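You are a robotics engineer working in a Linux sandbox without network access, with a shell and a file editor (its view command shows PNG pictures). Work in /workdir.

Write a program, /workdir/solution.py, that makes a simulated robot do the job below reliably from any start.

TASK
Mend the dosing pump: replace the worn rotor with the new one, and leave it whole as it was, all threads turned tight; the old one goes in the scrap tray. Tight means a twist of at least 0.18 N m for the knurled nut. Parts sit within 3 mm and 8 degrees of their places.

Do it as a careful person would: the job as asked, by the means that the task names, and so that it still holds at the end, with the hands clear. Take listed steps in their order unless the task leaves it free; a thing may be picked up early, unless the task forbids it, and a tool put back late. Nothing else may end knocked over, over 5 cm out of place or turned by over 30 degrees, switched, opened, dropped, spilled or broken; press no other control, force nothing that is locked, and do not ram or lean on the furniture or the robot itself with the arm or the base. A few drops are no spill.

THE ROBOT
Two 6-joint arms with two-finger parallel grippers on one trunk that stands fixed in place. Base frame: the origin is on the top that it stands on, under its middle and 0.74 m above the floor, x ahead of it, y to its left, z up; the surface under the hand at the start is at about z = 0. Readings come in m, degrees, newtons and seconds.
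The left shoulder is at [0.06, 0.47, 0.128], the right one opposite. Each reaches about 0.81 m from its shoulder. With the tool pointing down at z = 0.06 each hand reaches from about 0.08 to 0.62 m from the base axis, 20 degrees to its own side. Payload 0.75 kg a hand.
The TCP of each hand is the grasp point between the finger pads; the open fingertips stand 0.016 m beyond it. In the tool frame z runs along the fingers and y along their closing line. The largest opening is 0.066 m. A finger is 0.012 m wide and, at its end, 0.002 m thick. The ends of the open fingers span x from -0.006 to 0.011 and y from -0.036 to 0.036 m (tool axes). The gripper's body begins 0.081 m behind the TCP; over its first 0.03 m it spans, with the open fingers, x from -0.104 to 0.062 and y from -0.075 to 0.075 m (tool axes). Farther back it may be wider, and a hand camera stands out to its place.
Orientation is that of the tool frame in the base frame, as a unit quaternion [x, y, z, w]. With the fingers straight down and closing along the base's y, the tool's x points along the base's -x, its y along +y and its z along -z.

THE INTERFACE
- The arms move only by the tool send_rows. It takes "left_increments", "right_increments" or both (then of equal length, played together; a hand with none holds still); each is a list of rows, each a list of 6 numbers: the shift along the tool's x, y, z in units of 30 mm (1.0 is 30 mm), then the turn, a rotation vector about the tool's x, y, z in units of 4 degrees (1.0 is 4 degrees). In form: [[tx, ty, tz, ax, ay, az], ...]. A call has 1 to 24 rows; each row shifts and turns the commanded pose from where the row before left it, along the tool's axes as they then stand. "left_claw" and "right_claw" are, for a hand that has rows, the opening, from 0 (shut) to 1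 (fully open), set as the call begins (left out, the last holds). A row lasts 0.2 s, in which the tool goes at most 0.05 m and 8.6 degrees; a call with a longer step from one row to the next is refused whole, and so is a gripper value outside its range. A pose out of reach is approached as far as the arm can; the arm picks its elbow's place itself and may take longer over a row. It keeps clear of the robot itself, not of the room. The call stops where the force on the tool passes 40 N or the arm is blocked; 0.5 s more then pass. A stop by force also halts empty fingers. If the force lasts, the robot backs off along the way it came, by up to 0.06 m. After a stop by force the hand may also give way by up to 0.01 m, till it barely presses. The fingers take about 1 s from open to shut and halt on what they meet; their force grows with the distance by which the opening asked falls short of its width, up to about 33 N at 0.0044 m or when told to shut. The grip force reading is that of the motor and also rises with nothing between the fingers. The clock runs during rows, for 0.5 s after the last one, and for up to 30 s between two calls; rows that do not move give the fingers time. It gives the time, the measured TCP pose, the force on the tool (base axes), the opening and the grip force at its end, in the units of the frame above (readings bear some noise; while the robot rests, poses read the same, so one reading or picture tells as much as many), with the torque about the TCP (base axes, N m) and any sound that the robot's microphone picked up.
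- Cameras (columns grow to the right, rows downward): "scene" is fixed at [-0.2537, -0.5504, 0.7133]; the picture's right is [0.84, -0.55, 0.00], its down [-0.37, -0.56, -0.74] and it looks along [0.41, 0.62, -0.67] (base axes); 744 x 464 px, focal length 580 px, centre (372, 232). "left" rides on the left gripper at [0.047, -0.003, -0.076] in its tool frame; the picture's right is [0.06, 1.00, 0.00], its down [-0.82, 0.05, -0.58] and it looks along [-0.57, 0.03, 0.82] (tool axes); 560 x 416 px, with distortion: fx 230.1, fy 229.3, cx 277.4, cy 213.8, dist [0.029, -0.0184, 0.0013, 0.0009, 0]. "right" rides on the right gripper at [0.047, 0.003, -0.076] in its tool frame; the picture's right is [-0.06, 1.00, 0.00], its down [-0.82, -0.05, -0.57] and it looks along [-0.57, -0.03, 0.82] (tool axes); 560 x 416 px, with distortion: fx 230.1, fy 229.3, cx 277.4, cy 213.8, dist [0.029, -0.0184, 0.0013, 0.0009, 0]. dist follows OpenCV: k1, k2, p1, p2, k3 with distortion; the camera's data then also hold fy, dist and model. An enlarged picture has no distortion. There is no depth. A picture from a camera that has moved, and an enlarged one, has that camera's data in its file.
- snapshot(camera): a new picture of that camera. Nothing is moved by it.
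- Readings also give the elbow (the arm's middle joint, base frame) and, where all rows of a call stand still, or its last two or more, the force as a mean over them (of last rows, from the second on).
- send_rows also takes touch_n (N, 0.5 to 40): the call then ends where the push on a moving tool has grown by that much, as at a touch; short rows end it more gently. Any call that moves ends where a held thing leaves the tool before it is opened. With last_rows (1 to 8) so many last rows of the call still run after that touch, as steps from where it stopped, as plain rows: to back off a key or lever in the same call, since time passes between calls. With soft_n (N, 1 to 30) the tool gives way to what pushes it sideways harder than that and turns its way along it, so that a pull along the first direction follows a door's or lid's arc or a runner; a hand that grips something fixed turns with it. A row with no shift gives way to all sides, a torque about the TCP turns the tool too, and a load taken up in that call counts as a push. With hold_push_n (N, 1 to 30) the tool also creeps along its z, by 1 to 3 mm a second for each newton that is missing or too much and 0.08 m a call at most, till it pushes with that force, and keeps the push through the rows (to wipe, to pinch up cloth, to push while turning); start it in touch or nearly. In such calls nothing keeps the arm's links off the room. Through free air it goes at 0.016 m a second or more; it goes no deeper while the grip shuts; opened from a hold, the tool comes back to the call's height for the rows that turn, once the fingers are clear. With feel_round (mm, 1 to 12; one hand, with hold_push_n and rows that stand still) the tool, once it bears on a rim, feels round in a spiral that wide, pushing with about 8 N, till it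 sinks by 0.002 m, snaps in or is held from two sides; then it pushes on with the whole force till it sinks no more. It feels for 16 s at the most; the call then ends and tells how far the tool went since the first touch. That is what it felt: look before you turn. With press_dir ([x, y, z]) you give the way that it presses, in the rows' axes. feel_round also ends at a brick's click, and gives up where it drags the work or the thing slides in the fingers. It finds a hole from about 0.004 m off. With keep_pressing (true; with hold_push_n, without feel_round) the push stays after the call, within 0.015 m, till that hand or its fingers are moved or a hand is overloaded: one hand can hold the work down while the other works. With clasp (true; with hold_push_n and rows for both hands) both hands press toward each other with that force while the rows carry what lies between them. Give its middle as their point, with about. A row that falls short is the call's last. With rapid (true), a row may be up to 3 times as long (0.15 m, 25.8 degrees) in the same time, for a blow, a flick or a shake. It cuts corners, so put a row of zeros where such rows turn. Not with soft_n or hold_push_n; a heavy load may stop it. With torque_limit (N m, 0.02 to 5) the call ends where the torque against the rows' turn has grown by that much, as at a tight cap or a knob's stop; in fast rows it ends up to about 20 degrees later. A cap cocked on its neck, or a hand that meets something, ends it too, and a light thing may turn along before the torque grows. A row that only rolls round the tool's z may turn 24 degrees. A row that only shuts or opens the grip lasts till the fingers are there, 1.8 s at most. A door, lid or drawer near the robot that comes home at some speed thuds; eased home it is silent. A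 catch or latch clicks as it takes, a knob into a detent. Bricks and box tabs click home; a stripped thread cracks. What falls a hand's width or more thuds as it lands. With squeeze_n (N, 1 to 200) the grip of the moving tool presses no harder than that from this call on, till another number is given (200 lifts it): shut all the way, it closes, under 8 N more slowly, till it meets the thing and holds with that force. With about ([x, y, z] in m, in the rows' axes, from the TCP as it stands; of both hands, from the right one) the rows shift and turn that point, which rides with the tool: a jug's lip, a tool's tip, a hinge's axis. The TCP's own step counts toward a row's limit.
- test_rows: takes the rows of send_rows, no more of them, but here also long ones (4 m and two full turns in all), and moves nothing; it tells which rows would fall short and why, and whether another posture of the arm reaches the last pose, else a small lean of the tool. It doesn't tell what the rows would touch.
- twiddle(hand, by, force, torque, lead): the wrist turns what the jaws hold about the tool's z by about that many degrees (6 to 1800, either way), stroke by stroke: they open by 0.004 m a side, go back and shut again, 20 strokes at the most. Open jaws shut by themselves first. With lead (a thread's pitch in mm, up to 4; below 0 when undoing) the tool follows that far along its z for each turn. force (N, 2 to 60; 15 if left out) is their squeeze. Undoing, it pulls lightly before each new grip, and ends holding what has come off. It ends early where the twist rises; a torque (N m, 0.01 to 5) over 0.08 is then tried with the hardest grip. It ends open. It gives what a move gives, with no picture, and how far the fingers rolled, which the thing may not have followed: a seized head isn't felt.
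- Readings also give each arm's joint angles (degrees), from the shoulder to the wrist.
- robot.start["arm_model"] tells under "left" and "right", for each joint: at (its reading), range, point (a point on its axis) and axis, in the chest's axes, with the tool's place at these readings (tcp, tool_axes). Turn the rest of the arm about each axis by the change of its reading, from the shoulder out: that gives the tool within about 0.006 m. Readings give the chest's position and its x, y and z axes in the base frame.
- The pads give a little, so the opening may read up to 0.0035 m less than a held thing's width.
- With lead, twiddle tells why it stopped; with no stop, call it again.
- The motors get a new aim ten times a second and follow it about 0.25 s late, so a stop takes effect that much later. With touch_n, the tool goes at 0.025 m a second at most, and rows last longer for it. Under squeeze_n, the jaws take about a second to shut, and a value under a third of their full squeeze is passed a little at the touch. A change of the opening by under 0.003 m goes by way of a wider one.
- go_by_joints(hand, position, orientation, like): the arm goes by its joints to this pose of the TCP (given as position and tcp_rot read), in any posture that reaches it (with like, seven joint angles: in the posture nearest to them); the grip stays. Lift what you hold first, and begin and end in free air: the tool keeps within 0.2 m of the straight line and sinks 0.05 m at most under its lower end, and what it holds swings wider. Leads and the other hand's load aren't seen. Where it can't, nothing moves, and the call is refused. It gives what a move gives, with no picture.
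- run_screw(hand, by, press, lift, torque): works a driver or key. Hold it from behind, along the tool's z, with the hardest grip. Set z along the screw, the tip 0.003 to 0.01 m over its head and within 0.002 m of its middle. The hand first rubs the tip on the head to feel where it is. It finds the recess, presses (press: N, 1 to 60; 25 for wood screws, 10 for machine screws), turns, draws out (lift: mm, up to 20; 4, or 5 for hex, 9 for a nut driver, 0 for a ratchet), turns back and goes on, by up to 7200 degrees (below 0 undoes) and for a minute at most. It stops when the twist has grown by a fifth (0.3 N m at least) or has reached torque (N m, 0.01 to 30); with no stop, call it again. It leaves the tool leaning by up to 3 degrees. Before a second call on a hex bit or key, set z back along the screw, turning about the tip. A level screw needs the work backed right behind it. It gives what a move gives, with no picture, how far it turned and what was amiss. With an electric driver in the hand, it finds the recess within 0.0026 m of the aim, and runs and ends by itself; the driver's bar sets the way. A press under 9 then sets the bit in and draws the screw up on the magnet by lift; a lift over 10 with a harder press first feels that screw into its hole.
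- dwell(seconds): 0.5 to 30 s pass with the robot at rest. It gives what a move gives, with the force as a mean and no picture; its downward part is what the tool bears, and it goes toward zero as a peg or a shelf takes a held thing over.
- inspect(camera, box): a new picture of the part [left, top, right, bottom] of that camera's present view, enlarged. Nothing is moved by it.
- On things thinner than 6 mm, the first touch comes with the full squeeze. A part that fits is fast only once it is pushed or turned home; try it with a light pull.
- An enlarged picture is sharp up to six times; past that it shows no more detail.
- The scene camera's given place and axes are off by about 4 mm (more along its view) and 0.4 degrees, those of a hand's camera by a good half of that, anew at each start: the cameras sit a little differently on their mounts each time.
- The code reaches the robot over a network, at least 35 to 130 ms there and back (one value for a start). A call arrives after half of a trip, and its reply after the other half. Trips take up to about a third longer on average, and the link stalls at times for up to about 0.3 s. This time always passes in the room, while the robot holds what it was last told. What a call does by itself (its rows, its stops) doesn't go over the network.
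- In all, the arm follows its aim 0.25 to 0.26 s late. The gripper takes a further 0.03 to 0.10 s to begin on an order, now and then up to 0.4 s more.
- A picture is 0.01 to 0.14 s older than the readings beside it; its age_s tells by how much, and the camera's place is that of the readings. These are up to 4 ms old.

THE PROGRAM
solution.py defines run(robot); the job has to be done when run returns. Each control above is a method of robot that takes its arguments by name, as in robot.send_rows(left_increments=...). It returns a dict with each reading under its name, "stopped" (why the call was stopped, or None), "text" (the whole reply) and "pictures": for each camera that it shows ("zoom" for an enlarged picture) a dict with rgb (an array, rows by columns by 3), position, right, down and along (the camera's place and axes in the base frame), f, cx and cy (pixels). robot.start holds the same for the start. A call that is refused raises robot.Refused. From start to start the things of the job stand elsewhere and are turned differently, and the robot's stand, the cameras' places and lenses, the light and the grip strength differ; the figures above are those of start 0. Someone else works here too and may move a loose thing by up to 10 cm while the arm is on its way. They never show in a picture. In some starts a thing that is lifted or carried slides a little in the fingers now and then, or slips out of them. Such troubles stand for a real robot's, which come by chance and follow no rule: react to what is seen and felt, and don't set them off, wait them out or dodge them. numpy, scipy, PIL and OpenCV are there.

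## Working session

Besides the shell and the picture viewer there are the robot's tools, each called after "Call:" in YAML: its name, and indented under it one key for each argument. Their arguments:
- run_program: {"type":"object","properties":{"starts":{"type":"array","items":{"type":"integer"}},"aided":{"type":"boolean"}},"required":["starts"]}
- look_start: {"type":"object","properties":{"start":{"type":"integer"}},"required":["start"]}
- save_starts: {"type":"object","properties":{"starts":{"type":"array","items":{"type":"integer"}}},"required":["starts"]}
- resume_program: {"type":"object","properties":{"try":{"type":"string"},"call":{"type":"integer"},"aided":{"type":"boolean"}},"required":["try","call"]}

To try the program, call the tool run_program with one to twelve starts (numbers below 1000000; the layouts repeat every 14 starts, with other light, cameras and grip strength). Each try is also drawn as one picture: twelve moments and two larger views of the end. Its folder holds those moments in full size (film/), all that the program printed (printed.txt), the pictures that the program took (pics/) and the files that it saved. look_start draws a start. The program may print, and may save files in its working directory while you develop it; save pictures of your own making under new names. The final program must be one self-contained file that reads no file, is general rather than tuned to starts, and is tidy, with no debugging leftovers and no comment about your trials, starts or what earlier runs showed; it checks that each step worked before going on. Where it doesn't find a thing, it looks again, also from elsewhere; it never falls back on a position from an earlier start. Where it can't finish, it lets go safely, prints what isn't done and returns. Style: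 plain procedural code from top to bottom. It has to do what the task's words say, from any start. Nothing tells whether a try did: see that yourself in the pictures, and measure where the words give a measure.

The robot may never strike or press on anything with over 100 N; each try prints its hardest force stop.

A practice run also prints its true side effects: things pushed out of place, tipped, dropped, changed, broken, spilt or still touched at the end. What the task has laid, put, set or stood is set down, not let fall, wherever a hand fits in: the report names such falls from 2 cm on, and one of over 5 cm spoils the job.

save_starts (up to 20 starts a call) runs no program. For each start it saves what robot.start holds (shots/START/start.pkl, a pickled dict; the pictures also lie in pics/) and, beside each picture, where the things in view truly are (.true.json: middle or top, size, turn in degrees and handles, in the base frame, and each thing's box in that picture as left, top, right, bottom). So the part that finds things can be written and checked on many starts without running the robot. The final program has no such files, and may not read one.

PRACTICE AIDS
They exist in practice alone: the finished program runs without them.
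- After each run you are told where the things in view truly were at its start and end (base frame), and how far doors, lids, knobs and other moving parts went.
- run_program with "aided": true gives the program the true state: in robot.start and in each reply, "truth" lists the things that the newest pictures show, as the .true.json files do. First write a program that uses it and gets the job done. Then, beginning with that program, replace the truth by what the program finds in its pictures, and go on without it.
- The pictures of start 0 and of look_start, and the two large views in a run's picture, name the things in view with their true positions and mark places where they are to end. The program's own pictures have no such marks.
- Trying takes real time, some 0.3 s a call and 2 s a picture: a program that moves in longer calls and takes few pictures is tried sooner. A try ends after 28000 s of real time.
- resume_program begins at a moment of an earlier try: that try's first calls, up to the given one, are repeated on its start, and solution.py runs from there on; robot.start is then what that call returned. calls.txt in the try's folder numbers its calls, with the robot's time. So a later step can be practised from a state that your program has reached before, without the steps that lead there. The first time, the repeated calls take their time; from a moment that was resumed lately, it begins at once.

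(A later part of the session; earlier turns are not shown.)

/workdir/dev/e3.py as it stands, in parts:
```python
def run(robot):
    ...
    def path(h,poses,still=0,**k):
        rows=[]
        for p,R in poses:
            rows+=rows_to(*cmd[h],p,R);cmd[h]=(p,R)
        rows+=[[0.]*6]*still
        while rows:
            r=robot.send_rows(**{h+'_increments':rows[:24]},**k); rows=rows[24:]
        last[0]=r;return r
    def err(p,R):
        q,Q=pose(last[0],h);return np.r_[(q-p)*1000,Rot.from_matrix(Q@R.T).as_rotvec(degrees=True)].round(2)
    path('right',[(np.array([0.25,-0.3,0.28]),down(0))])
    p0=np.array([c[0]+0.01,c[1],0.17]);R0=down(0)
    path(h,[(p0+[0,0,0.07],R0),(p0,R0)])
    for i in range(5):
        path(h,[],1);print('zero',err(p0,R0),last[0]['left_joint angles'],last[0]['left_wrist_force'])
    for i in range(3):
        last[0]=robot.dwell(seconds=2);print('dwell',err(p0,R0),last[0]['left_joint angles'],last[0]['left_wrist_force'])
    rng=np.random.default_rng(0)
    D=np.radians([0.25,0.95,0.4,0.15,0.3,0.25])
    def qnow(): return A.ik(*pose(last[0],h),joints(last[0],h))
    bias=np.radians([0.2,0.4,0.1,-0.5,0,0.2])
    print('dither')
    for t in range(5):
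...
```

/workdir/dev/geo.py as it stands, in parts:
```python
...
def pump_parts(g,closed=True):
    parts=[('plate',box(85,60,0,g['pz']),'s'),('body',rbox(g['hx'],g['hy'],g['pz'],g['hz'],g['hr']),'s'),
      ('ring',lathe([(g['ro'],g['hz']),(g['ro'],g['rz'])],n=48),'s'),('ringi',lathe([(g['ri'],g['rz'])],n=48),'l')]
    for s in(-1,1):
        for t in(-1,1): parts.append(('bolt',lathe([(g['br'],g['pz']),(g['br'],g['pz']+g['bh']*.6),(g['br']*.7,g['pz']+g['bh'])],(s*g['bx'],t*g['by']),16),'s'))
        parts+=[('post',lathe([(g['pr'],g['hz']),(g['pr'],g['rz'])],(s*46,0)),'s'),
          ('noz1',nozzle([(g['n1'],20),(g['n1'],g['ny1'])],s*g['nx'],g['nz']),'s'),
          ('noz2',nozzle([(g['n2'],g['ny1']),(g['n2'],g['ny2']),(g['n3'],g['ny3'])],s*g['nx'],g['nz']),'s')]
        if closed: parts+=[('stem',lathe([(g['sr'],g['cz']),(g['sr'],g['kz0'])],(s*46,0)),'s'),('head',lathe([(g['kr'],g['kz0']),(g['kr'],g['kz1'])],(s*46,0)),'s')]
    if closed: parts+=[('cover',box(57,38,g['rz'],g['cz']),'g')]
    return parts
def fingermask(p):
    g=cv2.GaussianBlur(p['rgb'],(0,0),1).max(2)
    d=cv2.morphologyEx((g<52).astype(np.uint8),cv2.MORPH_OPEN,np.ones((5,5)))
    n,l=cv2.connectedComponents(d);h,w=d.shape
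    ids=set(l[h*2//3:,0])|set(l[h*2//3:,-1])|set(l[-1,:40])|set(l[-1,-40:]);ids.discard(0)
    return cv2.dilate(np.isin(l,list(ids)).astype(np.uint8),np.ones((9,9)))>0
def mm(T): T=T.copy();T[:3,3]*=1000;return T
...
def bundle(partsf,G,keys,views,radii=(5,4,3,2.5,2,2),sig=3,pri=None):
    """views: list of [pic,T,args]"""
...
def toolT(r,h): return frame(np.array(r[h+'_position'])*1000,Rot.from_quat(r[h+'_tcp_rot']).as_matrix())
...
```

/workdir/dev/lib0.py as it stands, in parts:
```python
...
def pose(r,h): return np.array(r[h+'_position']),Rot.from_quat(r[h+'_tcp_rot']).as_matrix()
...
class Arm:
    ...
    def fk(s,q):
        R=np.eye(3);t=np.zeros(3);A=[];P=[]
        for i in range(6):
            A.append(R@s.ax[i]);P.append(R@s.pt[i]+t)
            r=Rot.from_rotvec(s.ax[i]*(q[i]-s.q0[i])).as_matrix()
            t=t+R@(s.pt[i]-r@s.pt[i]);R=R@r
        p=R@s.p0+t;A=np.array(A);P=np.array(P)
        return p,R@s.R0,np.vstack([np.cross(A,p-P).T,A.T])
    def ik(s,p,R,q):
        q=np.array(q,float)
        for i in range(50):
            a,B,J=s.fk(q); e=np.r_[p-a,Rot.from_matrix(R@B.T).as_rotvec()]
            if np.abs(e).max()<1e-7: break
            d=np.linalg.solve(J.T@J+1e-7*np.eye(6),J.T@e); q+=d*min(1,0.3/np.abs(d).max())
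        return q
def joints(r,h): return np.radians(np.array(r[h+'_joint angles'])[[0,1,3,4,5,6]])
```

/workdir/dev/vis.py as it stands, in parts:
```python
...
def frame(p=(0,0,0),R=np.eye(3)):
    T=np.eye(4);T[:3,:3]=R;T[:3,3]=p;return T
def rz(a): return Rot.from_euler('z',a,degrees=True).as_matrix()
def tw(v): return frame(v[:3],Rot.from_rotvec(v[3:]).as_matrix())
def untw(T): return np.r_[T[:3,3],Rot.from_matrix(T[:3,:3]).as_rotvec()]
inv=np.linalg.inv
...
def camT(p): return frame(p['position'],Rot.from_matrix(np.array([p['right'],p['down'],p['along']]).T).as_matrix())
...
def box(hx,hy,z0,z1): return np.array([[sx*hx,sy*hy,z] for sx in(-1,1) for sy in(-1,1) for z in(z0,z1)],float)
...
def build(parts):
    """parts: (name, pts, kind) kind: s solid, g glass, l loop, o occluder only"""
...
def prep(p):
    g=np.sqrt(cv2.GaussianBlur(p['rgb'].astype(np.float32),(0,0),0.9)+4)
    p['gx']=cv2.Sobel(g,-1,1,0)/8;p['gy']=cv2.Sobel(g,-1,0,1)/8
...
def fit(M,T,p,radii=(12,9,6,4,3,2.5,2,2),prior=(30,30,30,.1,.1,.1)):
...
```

```bash
cd /workdir; cat runs/005*/printed.txt | tr -s ' '| head -42
```

```text
zero [ 0.4 -0.6 -7.2 1.15 -0.23 0. ] [76.6, 27.9, 0.0, 62.6, -0.5, 90.5, 76.5] [4.6, -21.1, 4.4]
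zero [ 0.4 -0.5 -7.1 1.15 -0.23 0. ] [76.6, 27.9, 0.0, 62.7, -0.5, 90.5, 76.5] [4.8, -20.4, 2.5]
zero [ 0.3 -0.5 -7. 1.15 -0.23 0. ] [76.6, 27.9, 0.0, 62.7, -0.5, 90.5, 76.5] [4.8, -18.8, 3.6]
zero [ 0.2 -0.4 -7.1 1.15 -0.34 0. ] [76.6, 27.8, 0.0, 62.7, -0.5, 90.5, 76.5] [5.2, -19.2, 2.7]
zero [ 0.1 -0.3 -7. 1.15 -0.34 -0.11] [76.6, 27.8, 0.0, 62.7, -0.5, 90.5, 76.5] [4.2, -17.6, 3.2]
dwell [-0. -0.2 -6.7 1.15 -0.34 -0.11] [76.6, 27.7, 0.0, 62.8, -0.5, 90.5, 76.5] [3.8, -16.4, 2.1]
dwell [-0.3 -0.1 -6.3 1.03 -0.34 -0.11] [76.6, 27.7, 0.0, 62.8, -0.5, 90.5, 76.5] [2.6, -14.5, 1.6]
dwell [-0.4 0. -6. 1.03 -0.34 -0.11] [76.6, 27.6, 0.0, 62.9, -0.5, 90.4, 76.5] [2.9, -12.8, 0.6]
dither
0 0 [ 0.63 0.1 1.19 -0.23 0. 0.11] [ 0.12 0.26 0.15 -0.46 -0.09 0.21] [2.3, -7.8, 1.2]
0 1 [ 0.53 0.2 1.39 -0.11 0.11 0. ] [ 0.03 0.19 0.05 -0.35 0.01 0.12] [-1.3, 10.3, -5.0]
0 2 [-1.57 -0.8 -0.41 0. -0.11 0.11] [ 0.22 0.25 0.01 -0.43 -0.03 0.4 ] [-0.3, 3.3, -2.0]
1 0 [ 0.73 1.47 -0.93 0.46 0.11 -0.23] [ 0.12 0.32 0.04 -0.43 0.25 0.12] [-2.6, 7.7, -4.8]
1 1 [-0.17 -0.43 -1.13 0.11 0. 0. ] [ 0.15 0.47 -0.02 -0.45 0.26 0.15] [-1.8, 8.7, -5.0]
1 2 [-0.27 -1.33 0.77 -0.23 -0.23 -0.23] [ 0.26 0.52 -0.23 -0.59 0.19 0.08] [1.6, -5.5, -0.5]
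2 0 [0.73 1.51 1.96 0.11 0. 0. ] [ 0.17 0.35 -0.25 -0.61 0.47 -0.01] [-2.2, 6.9, -4.9]
2 1 [-0.57 -1.09 0.46 -0.34 0.11 0.23] [ 0.18 0.33 -0.28 -0.46 0.28 0.18] [0.0, -0.3, 0.2]
2 2 [ 0.83 1.21 -2.24 0.23 0. 0. ] [ 0.1 0.29 0.12 -0.5 0.09 0.1 ] [-1.1, 5.3, -3.3]
3 0 [-1.45 -0.16 -0.03 0. 0. 0.11] [ 0.23 0.25 0.18 -0.5 0.06 0.32] [0.7, -3.2, 0.7]
3 1 [-0.75 0.54 -0.43 0.23 0.11 0. ] [ 0.27 0.28 0.2 -0.46 0.22 0.36] [-1.5, 7.1, -4.3]
3 2 [ 0.45 -0.56 -1.13 -0.11 -0.11 0.11] [ 0.27 0.32 0.31 -0.52 -0.04 0.45] [1.4, -10.9, 3.8]
4 0 [ 1.43 -0.94 1.7 -0.46 -0.11 -0.11] [ 0.16 0.25 0.17 -0.52 -0.21 0.26] [1.5, -6.0, 1.6]
4 1 [-0.07 0.56 -1.7 0.34 0.11 0. ] [ 0.15 0.38 0.21 -0.5 -0.09 0.24] [-1.1, 1.8, -2.7]
4 2 [-1.47 -0.54 2.3 -0.34 -0.11 0.11] [ 0.3 0.18 0.2 -0.52 -0.16 0.49] [2.5, -9.5, 5.8]
onesided
0 0 [-1.16 0.57 -1.11 0.11 0.11 0.34] [ 0.07 -0.56 -0.03 -0.58 -0.3 0.34] [1.1, 0.6, 4.2]
0 1 [-0.76 0.57 -1.01 0.11 0.23 -0.11] [ 0.06 -0.59 0.17 -0.42 -0.34 0.24] [0.0, -0.9, 4.0]
0 2 [-1.16 0.67 -2.51 0.46 0. 0.11] [ 0.18 -0.46 0.35 -0.51 -0.29 0.46] [-0.7, 7.1, -0.8]
1 0 [ 1.4 -0.23 1.92 -0.11 0. -0.11] [ 0.05 -0.44 0.02 -0.49 -0.07 0.24] [2.2, -4.5, 4.6]
1 1 [-0.1 0.27 -1.28 0.34 0. -0.11] [ 0.08 -0.27 -0.06 -0.55 0.11 0.17] [-2.0, 6.8, -1.2]
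1 2 [ 0.1 -0.73 1.52 -0.46 -0.23 0.23] [ 0.13 -0.46 0.02 -0.64 -0.18 0.4 ] [-0.3, 4.1, 1.0]
2 0 [ 0.26 -0.31 -0.17 0. 0.11 0. ] [ 0.07 -0.38 -0.09 -0.56 -0.13 0.35] [1.8, -3.7, 5.2]
2 1 [-1.04 0.49 -0.17 0. 0. -0.34] [ 0.16 -0.51 0.16 -0.56 -0.24 0.16] [0.4, 1.2, 2.3]
2 2 [ 0.36 -0.01 1.13 -0.11 0. 0.23] [ 0.12 -0.57 0.08 -0.53 -0.2 0.3 ] [0.6, 2.4, 2.1]
3 0 [ 0.05 0.36 -0.57 0.11 -0.11 0. ] [ 0.15 -0.58 0.18 -0.65 -0.22 0.33] [1.3, -3.1, 5.0]
3 1 [-1.05 -0.84 2.03 -0.23 0.11 -0.11] [ 0.21 -0.59 -0.11 -0.51 -0.08 0.3 ] [1.1, -1.0, 4.9]
3 2 [ 0.25 1.06 -1.07 0.34 -0.11 0.23] [ 0.23 -0.58 0.03 -0.67 0.01 0.5 ] [1.9, -3.8, 4.3]
4 0 [ 0.69 -0.26 -1.3 -0.23 0.11 -0.11] [ 0.12 -0.63 0.32 -0.53 -0.37 0.3 ] [-1.6, 6.2, -0.3]
4 1 [-0.51 -0.56 0.8 -0.11 -0.11 0.11] [ 0.2 -0.64 0.21 -0.6 -0.37 0.47] [-0.4, 4.7, 0.8]
4 2 [-0.31 -0.16 0.2 0.23 0.23 -0.23] [ 0.18 -0.44 -0.14 -0.47 0.01 0.27] [0.5, -0.8, 2.8]
integrate
0 0 [ 0.52 0.01 1.65 -0.11 0.11 -0.23] [1.5, -2.2, 4.9]
```

```bash
cd /workdir && python3 - <<'EOF'
s=open('dev/e3.py').read()
s=s[:s.index("    for i in range(5):\n        path(h,[],1)")]+'''
    def show(t): 
        r=last[0];print(t,err(*cmd[h]),r['left_joint angles'],r['left_wrist_force'],r['left_moment'],r['clock'])
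    path(h,[(p0+[0,0,0.008],R0)],1);show('up')
    for i in range(8):
        last[0]=robot.send_rows(left_increments=[[1e-5,0,0,0,0,0]]);show('tiny')
    for i in range(3):
        last[0]=robot.send_rows(left_increments=[[0,0,0,0,0,0]]);show('zero')
    for i in range(4):
        last[0]=robot.send_rows(left_increments=[[1e-5,0,0,0,0,0]]*12);show('tiny12')
    for i in range(12):
        path(h,[(cmd[h][0]+[0,0,-0.001*k/4],R0) for k in range(1,5)]);show('down1')
    for i in range(6):
        path(h,[(cmd[h][0]+[0,0,0.015],R0)],1)
        path(h,[(cmd[h][0]+[0,0,-0.001*k],R0) for k in range(1,16)]);show('redo')
    print(robot.test_rows(left_increments=[[0,0,0.1,0,0,0]])['text'])
    print(robot.test_rows(left_increments=[[0,-10,0,0,0,0]])['text'])
'''
open('dev/e4.py','w').write(s)
EOF
cat dev/lib0.py dev/e4.py > solution.py
```

```text
(no output)
```

Call:
run_program:
  starts: [4]

```text
start 4: the program crashed; ended at 0 s after 0 calls; force stops 0; side effects: none; picture: runs/006_start4/film.png
truly, at the start (base frame, m): dosing pump middle [0.165, -0.005, 0.05], turned -91.0 degrees; new rotor middle [0.183, 0.172, 0.02], turned 94.0 degrees; pump cover middle [0.165, -0.005, 0.094], turned -91.0 degrees; knurled nut middle [0.166, 0.041, 0.104], turned -91.0 degrees; knurled nut middle [0.165, -0.051, 0.104], turned -91.0 degrees; worn rotor middle [0.165, -0.005, 0.082], turned -91.0 degrees; scrap tray top [0.154, -0.222, 0.004], turned -89.0 degrees; dosing pump leaflet middle [0.408, -0.062, 0.133], turned -96.0 degrees; scrap tray middle [0.154, -0.222, 0.015], turned -89.0 degrees; spares tray middle [0.156, 0.247, 0.007], turned -96.0 degrees
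truly, at the end (base frame, m): dosing pump middle [0.165, -0.005, 0.05], turned -91.0 degrees; new rotor middle [0.183, 0.172, 0.02], turned 94.0 degrees; pump cover middle [0.165, -0.005, 0.094], turned -91.0 degrees; knurled nut middle [0.166, 0.041, 0.104], turned -91.0 degrees; knurled nut middle [0.165, -0.051, 0.104], turned -91.0 degrees; worn rotor middle [0.165, -0.005, 0.082], turned -91.0 degrees; scrap tray top [0.154, -0.222, 0.004], turned -89.0 degrees; dosing pump leaflet middle [0.408, -0.062, 0.133], turned -96.0 degrees; scrap tray middle [0.154, -0.222, 0.015], turned -89.0 degrees; spares tray middle [0.156, 0.247, 0.007], turned -96.0 degrees
Traceback (most recent call last):
  File "solution.py", line 42, in run
    pump=thing(r,'dosing pump')[0]; c=np.array(pump['centre'])
         ~~~~~^^^^^^^^^^^^^^^^^
  File "solution.py", line 16, in thing
    def thing(r,name): return [t for t in r['truth'] if t['name']==name and 'centre' in t]
                                          ~^^^^^^^^^
KeyError: 'truth'
```

Call:
run_program:
  starts: [4]
  aided: true

```text
start 4: the program ran to its end; ended at 69 s after 44 calls; force stops 0; side effects: none; picture: runs/007_start4/film.png
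truly, at the start (base frame, m): dosing pump middle [0.165, -0.005, 0.05], turned -91.0 degrees; new rotor middle [0.183, 0.172, 0.02], turned 94.0 degrees; pump cover middle [0.165, -0.005, 0.094], turned -91.0 degrees; knurled nut middle [0.166, 0.041, 0.104], turned -91.0 degrees; knurled nut middle [0.165, -0.051, 0.104], turned -91.0 degrees; worn rotor middle [0.165, -0.005, 0.082], turned -91.0 degrees; scrap tray top [0.154, -0.222, 0.004], turned -89.0 degrees; dosing pump leaflet middle [0.408, -0.062, 0.133], turned -96.0 degrees; scrap tray middle [0.154, -0.222, 0.015], turned -89.0 degrees; spares tray middle [0.156, 0.247, 0.007], turned -96.0 degrees
truly, at the end (base frame, m): dosing pump middle [0.165, -0.005, 0.05], turned -91.0 degrees; new rotor middle [0.183, 0.172, 0.02], turned 94.0 degrees; pump cover middle [0.165, -0.005, 0.094], turned -91.0 degrees; knurled nut middle [0.166, 0.041, 0.104], turned -91.0 degrees; knurled nut middle [0.165, -0.051, 0.104], turned -91.0 degrees; worn rotor middle [0.165, -0.005, 0.082], turned -91.0 degrees; scrap tray top [0.154, -0.222, 0.004], turned -89.0 degrees; dosing pump leaflet middle [0.408, -0.062, 0.133], turned -96.0 degrees; scrap tray middle [0.154, -0.222, 0.015], turned -89.0 degrees; spares tray middle [0.156, 0.247, 0.007], turned -96.0 degrees
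1.6, -4.5, -0.4] [-0.03, -0.07, 0.0] 25.6
down1 [-0.9  -0.3  -3.5   0.46 -0.23  0.  ] [76.6, 27.3, 0.0, 61.6, -0.3, 91.6, 76.6] [2.3, -10.7, 4.1] [0.3, 0.02, -0.01] 26.9
down1 [-0.8  -0.7  -2.5   0.34 -0.34  0.  ] [76.6, 27.3, 0.0, 61.6, -0.3, 91.4, 76.6] [2.0, -10.7, 3.7] [0.31, 0.05, -0.01] 28.3
down1 [-0.7  -1.1  -1.5   0.34 -0.34  0.  ] [76.6, 27.2, 0.0, 61.7, -0.3, 91.3, 76.6] [1.8, -9.8, 2.7] [0.26, 0.01, 0.02] 29.6
down1 [-0.5  -1.   -1.9   0.34 -0.34  0.  ] [76.6, 27.2, 0.0, 61.9, -0.3, 91.0, 76.6] [2.1, -6.4, 1.5] [0.22, 0.01, 0.02] 31.0
down1 [-0.6  -0.7  -2.2   0.34 -0.34  0.  ] [76.6, 27.2, 0.0, 62.2, -0.3, 90.8, 76.6] [3.5, -12.2, 5.0] [0.27, 0.03, 0.02] 32.4
down1 [-0.5  -1.2  -2.    0.23 -0.34  0.  ] [76.6, 27.2, 0.0, 62.4, -0.3, 90.5, 76.6] [2.6, -10.9, 4.1] [0.29, 0.03, 0.0] 33.7
down1 [-0.4  -1.2  -2.    0.23 -0.34  0.  ] [76.6, 27.2, 0.0, 62.6, -0.3, 90.3, 76.6] [2.4, -11.4, 3.7] [0.28, 0.06, -0.02] 35.1
down1 [-0.5  -1.1  -2.    0.23 -0.34  0.  ] [76.6, 27.2, 0.0, 62.8, -0.3, 90.1, 76.6] [1.4, -11.8, 3.9] [0.26, 0.07, 0.0] 36.5
down1 [-0.5  -1.   -2.8   0.23 -0.34  0.  ] [76.6, 27.2, 0.0, 63.2, -0.3, 89.8, 76.6] [1.6, -11.4, 4.3] [0.29, 0.03, 0.0] 37.8
down1 [-0.5   0.   -4.3   0.46 -0.23  0.  ] [76.6, 27.2, 0.0, 63.6, -0.3, 89.5, 76.6] [2.0, -9.2, 2.6] [0.24, 0.01, 0.02] 39.2
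down1 [-0.4  -0.3  -3.5   0.34 -0.34  0.  ] [76.6, 27.1, 0.0, 63.7, -0.3, 89.4, 76.6] [3.0, -12.5, 4.5] [0.26, 0.04, 0.0] 40.5
down1 [-0.4  -0.8  -2.5   0.23 -0.34  0.  ] [76.6, 27.1, 0.0, 63.8, -0.3, 89.2, 76.6] [2.6, -11.1, 5.3] [0.3, 0.06, 0.0] 41.9
redo [-0.5  -0.6  -3.3   0.23 -0.34  0.  ] [76.6, 27.1, 0.0, 63.9, -0.3, 89.1, 76.5] [2.9, -12.1, 4.6] [0.28, 0.03, 0.04] 46.4
redo [ 0.2  -0.7  -2.3   0.11 -0.34  0.  ] [76.5, 27.1, 0.0, 63.8, -0.3, 89.2, 76.5] [2.1, -10.0, 4.7] [0.26, 0.01, 0.02] 50.9
redo [ 0.1   0.   -3.5   0.23 -0.34  0.  ] [76.5, 27.0, 0.0, 64.1, -0.3, 89.1, 76.5] [2.5, -12.2, 4.9] [0.31, 0.05, -0.01] 55.5
redo [ 0.2  -0.3  -1.9   0.11 -0.34  0.  ] [76.5, 27.0, 0.0, 63.9, -0.3, 89.2, 76.5] [2.7, -10.1, 4.0] [0.28, 0.01, 0.0] 60.0
redo [ 0.1  -0.6  -1.2   0.   -0.34  0.  ] [76.5, 27.0, 0.0, 63.8, -0.3, 89.2, 76.5] [2.1, -7.3, 4.4] [0.24, 0.06, 0.0] 64.5
redo [ 0.1  -0.4  -2.1   0.11 -0.23  0.  ] [76.5, 27.0, 0.0, 63.9, -0.3, 89.2, 76.5] [3.3, -9.9, 4.5] [0.29, 0.05, -0.03] 69.0
every row is in reach
left hand would fall short: row 1 (row 1: the arm is stretched; short by 0.23 m and 0.0 degrees; no clear posture reaches the last pose from here)
```

```bash
cd /workdir; cat runs/007*/printed.txt | tr -s ' '| head -24
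```

```text
up [-1.4 0.3 -9.2 1.15 -0.11 0.11] [76.7, 27.7, 0.0, 61.8, -0.4, 91.6, 76.7] [-0.6, 1.7, -6.6] [-0.26, -0.12, 0.02] 5.2
tiny [-1.4 0.3 -8.9 1.03 -0.11 0.11] [76.7, 27.7, 0.0, 61.8, -0.4, 91.6, 76.7] [-1.1, 1.1, -5.5] [-0.26, -0.14, -0.01] 6.0
tiny [-1.2 0. -8.5 1.03 -0.11 0.11] [76.7, 27.7, 0.0, 61.8, -0.3, 91.6, 76.7] [-0.1, 0.8, -5.8] [-0.24, -0.11, 0.04] 6.7
tiny [-1.2 -0.1 -8.2 1.03 -0.23 0.11] [76.7, 27.6, 0.0, 61.8, -0.3, 91.6, 76.7] [0.3, 0.1, -4.7] [-0.2, -0.15, 0.01] 7.5
tiny [-1.3 -0.1 -8.1 1.03 -0.23 0.11] [76.7, 27.6, 0.0, 61.7, -0.3, 91.6, 76.7] [0.1, -3.1, -2.8] [-0.08, -0.09, 0.01] 8.4
tiny [-1.3 -0.1 -7.9 1.03 -0.23 0.11] [76.7, 27.6, 0.0, 61.7, -0.3, 91.6, 76.7] [1.1, -7.5, -1.6] [-0.01, -0.09, 0.02] 9.2
tiny [-1.3 -0.1 -7.7 1.03 -0.23 0.11] [76.7, 27.6, 0.0, 61.7, -0.3, 91.6, 76.7] [1.3, -7.7, -2.3] [-0.02, -0.07, 0.02] 9.9
tiny [-1.1 0.1 -7.4 1.03 -0.23 0.11] [76.7, 27.6, 0.0, 61.7, -0.3, 91.6, 76.7] [1.6, -7.7, -0.9] [0.03, -0.09, 0.06] 10.7
tiny [-1.1 0.1 -7.3 0.92 -0.23 0.11] [76.7, 27.5, 0.0, 61.7, -0.3, 91.6, 76.7] [1.6, -7.2, -1.4] [-0.03, -0.08, -0.01] 11.4
zero [-1.1 0.1 -7.1 0.92 -0.23 0.11] [76.7, 27.5, 0.0, 61.7, -0.3, 91.6, 76.7] [1.0, -7.5, -2.3] [-0.01, -0.03, 0.0] 12.2
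zero [-1.1 0.1 -6.9 0.92 -0.23 0.11] [76.7, 27.5, 0.0, 61.7, -0.3, 91.6, 76.7] [2.0, -7.2, -1.0] [-0.02, -0.07, -0.01] 13.0
zero [-1.2 -0.2 -6.8 0.92 -0.23 0.11] [76.7, 27.5, 0.0, 61.7, -0.3, 91.6, 76.7] [1.2, -5.2, -2.1] [-0.02, -0.08, 0.03] 13.7
tiny12 [-1.3 0.2 -6.1 0.8 -0.23 0.11] [76.7, 27.4, 0.0, 61.7, -0.3, 91.6, 76.7] [0.7, -4.0, -1.2] [-0.06, -0.07, 0.0] 16.7
tiny12 [-1.3 0.2 -5.6 0.69 -0.23 0.11] [76.7, 27.4, 0.0, 61.6, -0.3, 91.6, 76.7] [1.3, -4.4, -1.6] [-0.02, -0.07, 0.05] 19.6
tiny12 [-1.2 0.1 -5.2 0.69 -0.23 0.11] [76.6, 27.3, 0.0, 61.6, -0.3, 91.7, 76.7] [0.6, -5.3, -0.9] [-0.01, -0.03, 0.03] 22.6
tiny12 [-1.2 0.1 -4.7 0.57 -0.23 0.11] [76.6, 27.3, 0.0, 61.6, -0.3, 91.7, 76.7] [1.6, -4.5, -0.4] [-0.03, -0.07, 0.0] 25.6
down1 [-0.9 -0.3 -3.5 0.46 -0.23 0. ] [76.6, 27.3, 0.0, 61.6, -0.3, 91.6, 76.6] [2.3, -10.7, 4.1] [0.3, 0.02, -0.01] 26.9
down1 [-0.8 -0.7 -2.5 0.34 -0.34 0. ] [76.6, 27.3, 0.0, 61.6, -0.3, 91.4, 76.6] [2.0, -10.7, 3.7] [0.31, 0.05, -0.01] 28.3
down1 [-0.7 -1.1 -1.5 0.34 -0.34 0. ] [76.6, 27.2, 0.0, 61.7, -0.3, 91.3, 76.6] [1.8, -9.8, 2.7] [0.26, 0.01, 0.02] 29.6
down1 [-0.5 -1. -1.9 0.34 -0.34 0. ] [76.6, 27.2, 0.0, 61.9, -0.3, 91.0, 76.6] [2.1, -6.4, 1.5] [0.22, 0.01, 0.02] 31.0
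down1 [-0.6 -0.7 -2.2 0.34 -0.34 0. ] [76.6, 27.2, 0.0, 62.2, -0.3, 90.8, 76.6] [3.5, -12.2, 5.0] [0.27, 0.03, 0.02] 32.4
down1 [-0.5 -1.2 -2. 0.23 -0.34 0. ] [76.6, 27.2, 0.0, 62.4, -0.3, 90.5, 76.6] [2.6, -10.9, 4.1] [0.29, 0.03, 0.0] 33.7
down1 [-0.4 -1.2 -2. 0.23 -0.34 0. ] [76.6, 27.2, 0.0, 62.6, -0.3, 90.3, 76.6] [2.4, -11.4, 3.7] [0.28, 0.06, -0.02] 35.1
down1 [-0.5 -1.1 -2. 0.23 -0.34 0. ] [76.6, 27.2, 0.0, 62.8, -0.3, 90.1, 76.6] [1.4, -11.8, 3.9] [0.26, 0.07, 0.0] 36.5
```

```bash
cd /workdir/dev
python3 - <<'EOF'
s=open('geo.py').read()
s=s.replace("parts=[('plate',box(85,60,0,g['pz']),'s'),","parts=[('plate',np.array([[85,60,g['pz']],[-85,60,g['pz']],[-85,-60,g['pz']],[85,-60,g['pz']]]),'l'),")
open('geo.py','w').write(s)
EOF
cat > t5.py <<'EOF'
from geo import *
from lib0 import Arm,joints,pose
from scipy.optimize import least_squares
log,pics,st=pickle.load(open('../runs/004_start4/data.pkl','rb'))
G,Ts=pickle.load(open('ba1.pkl','rb'))
for k in('pz','hz','rz','nz','kz0','kz1','cz'): G[k]+=4.1
G['rz']=84;G['bh']=2.5
A=Arm(st,'left');W=frame([165,-5,0],rz(-91))
views=[]
for i in range(22):
    p=pics[i]['pic'];prep(p)
    if i!=5:p['mask']=fingermask(p)
    views.append([p,Ts[i]@frame([0,0,-4.1]),()])
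idx=[i for i in range(22) if i!=5]
Q={i:A.ik(*pose(pics[i]['read'],'left'),joints(pics[i]['read'],'left')) for i in idx}
X=inv(toolT(pics[0]['read'],'left'))@mm(camT(pics[0]['pic']))
def pred(x,i):
    p,R,_=A.fk(Q[i]+np.radians(x[:6]));return inv(frame(p*1000,R)@X@tw(np.r_[X[:3,:3].T@x[6:9],np.radians(x[9:12])]))@W@frame(x[12:15],rz(x[15]))
def res(x,ids):
    o=[]
    for i in ids:
        d=untw(frame([0,0,-80])@inv(pred(x,i))@views[i][1]@frame([0,0,80]));o+=[d[:3]/0.3,np.degrees(d[3:])/0.15]
    return np.r_[np.concatenate(o),x/np.array([3]*6+[2]*3+[.25]*3+[.3,.3,.3,.3])]
ids=[i for i in idx if i not in(18,19)]
for rep in range(3):
    x=least_squares(res,np.zeros(16),args=(ids,),loss='soft_l1').x;print(x)
    M=build(pump_parts(G))
    for i in idx: views[i][1]=fit(M,pred(x,i),views[i][0],(5,4,3,2,2))[0]
    G=bundle(pump_parts,G,[k for k in G if k not in('rz','dr')],views,radii=(3,2.5,2,2));ids=idx
r=res(x,idx)[:-16].reshape(-1,6)*([.3]*3+[.15]*3)
for i,a in zip(idx,r): print(i,a.round(2))
pickle.dump((G,[v[1] for v in views]),open('ba2.pkl','wb'))
EOF
time python3 t5.py | tail -27
```

```text
sd {'pz': 0.16, 'bh': 0.68, 'hz': 0.23, 'hr': 0.27, 'ny2': 0.74, 'kz0': 0.22}
{'body': 0.57, 'bolt': 0.53, 'cover': 0.59, 'head': 0.48, 'noz1': 0.69, 'noz2': 0.72, 'plate': 0.86, 'post': 0.54, 'ring': 0.72, 'ringi': 0.89, 'stem': 0.97}
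[-2.5632 -0.7852  0.6712  4.863   1.9765  0.9115 -3.0227 -1.0853  3.2642  0.2858 -0.0233 -0.0072  0.3267  0.0151  0.0159  1.348 ]
{'pz': 3.99, 'bx': 73.2, 'by': 47.08, 'br': 3.22, 'bh': 6.28, 'hx': 55.93, 'hy': 45.78, 'hz': 64.83, 'hr': 2.42, 'ro': 36.78, 'ri': 31.07, 'pr': 8.8, 'nx': 19.98, 'nz': 75.5, 'n1': 5.73, 'ny1': 45.87, 'n2': 4.03, 'ny2': 53.48, 'n3': 3.2, 'ny3': 58.94, 'sr': 6.57, 'kr': 12.43, 'kz0': 108.32, 'kz1': 118.22, 'cz': 87.94}
sd {'pz': 0.16, 'bh': 0.62, 'hz': 0.23, 'hr': 0.27, 'ny2': 0.74, 'kz0': 0.22}
{'body': 0.56, 'bolt': 0.55, 'cover': 0.6, 'head': 0.48, 'noz1': 0.7, 'noz2': 0.72, 'plate': 0.86, 'post': 0.54, 'ring': 0.72, 'ringi': 0.89, 'stem': 0.97}
0 [ 0.16 -0.28  0.31 -0.   -0.14  0.01]
1 [ 0.03 -0.33  0.21 -0.   -0.09 -0.11]
2 [-0.22 -0.36  0.07 -0.    0.04 -0.1 ]
3 [ 0.07 -0.58 -0.08  0.07 -0.07 -0.06]
4 [ 0.03 -0.04  0.04  0.05 -0.13  0.02]
6 [ 0.08 -0.31  0.13  0.09 -0.02 -0.06]
7 [-0.28  0.32  0.16  0.09  0.06 -0.03]
8 [-0.24  0.42 -0.18 -0.61  0.15 -0.03]
9 [-0.02  0.12 -0.28  0.16 -0.02  0.02]
10 [ 0.45  0.07  0.01  0.04 -0.01  0.11]
11 [-0.01  0.14 -0.74  0.13 -0.   -0.12]
12 [-0.05  0.1   0.15  0.1  -0.   -0.07]
13 [-0.04  0.   -0.05 -0.04  0.07  0.03]
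14 [ 0.62 -0.13 -0.88 -0.23  0.11  0.03]
15 [ 0.18 -0.11  0.1   0.15 -0.09  0.07]
16 [-0.44  0.26 -0.29  0.08  0.08  0.02]
17 [0.05 0.28 0.14 0.33 0.21 0.06]
18 [ 0.1  -0.04  0.06 -0.17  0.05  0.02]
19 [-0.35 -0.14  0.04 -0.07  0.03  0.13]
20 [ 0.03  0.12 -0.06 -0.03 -0.03  0.03]
21 [ 0.25  0.21  0.03 -0.03  0.05  0.11]
real	0m30.854s
user	0m32.208s
sys	0m0.544s
```

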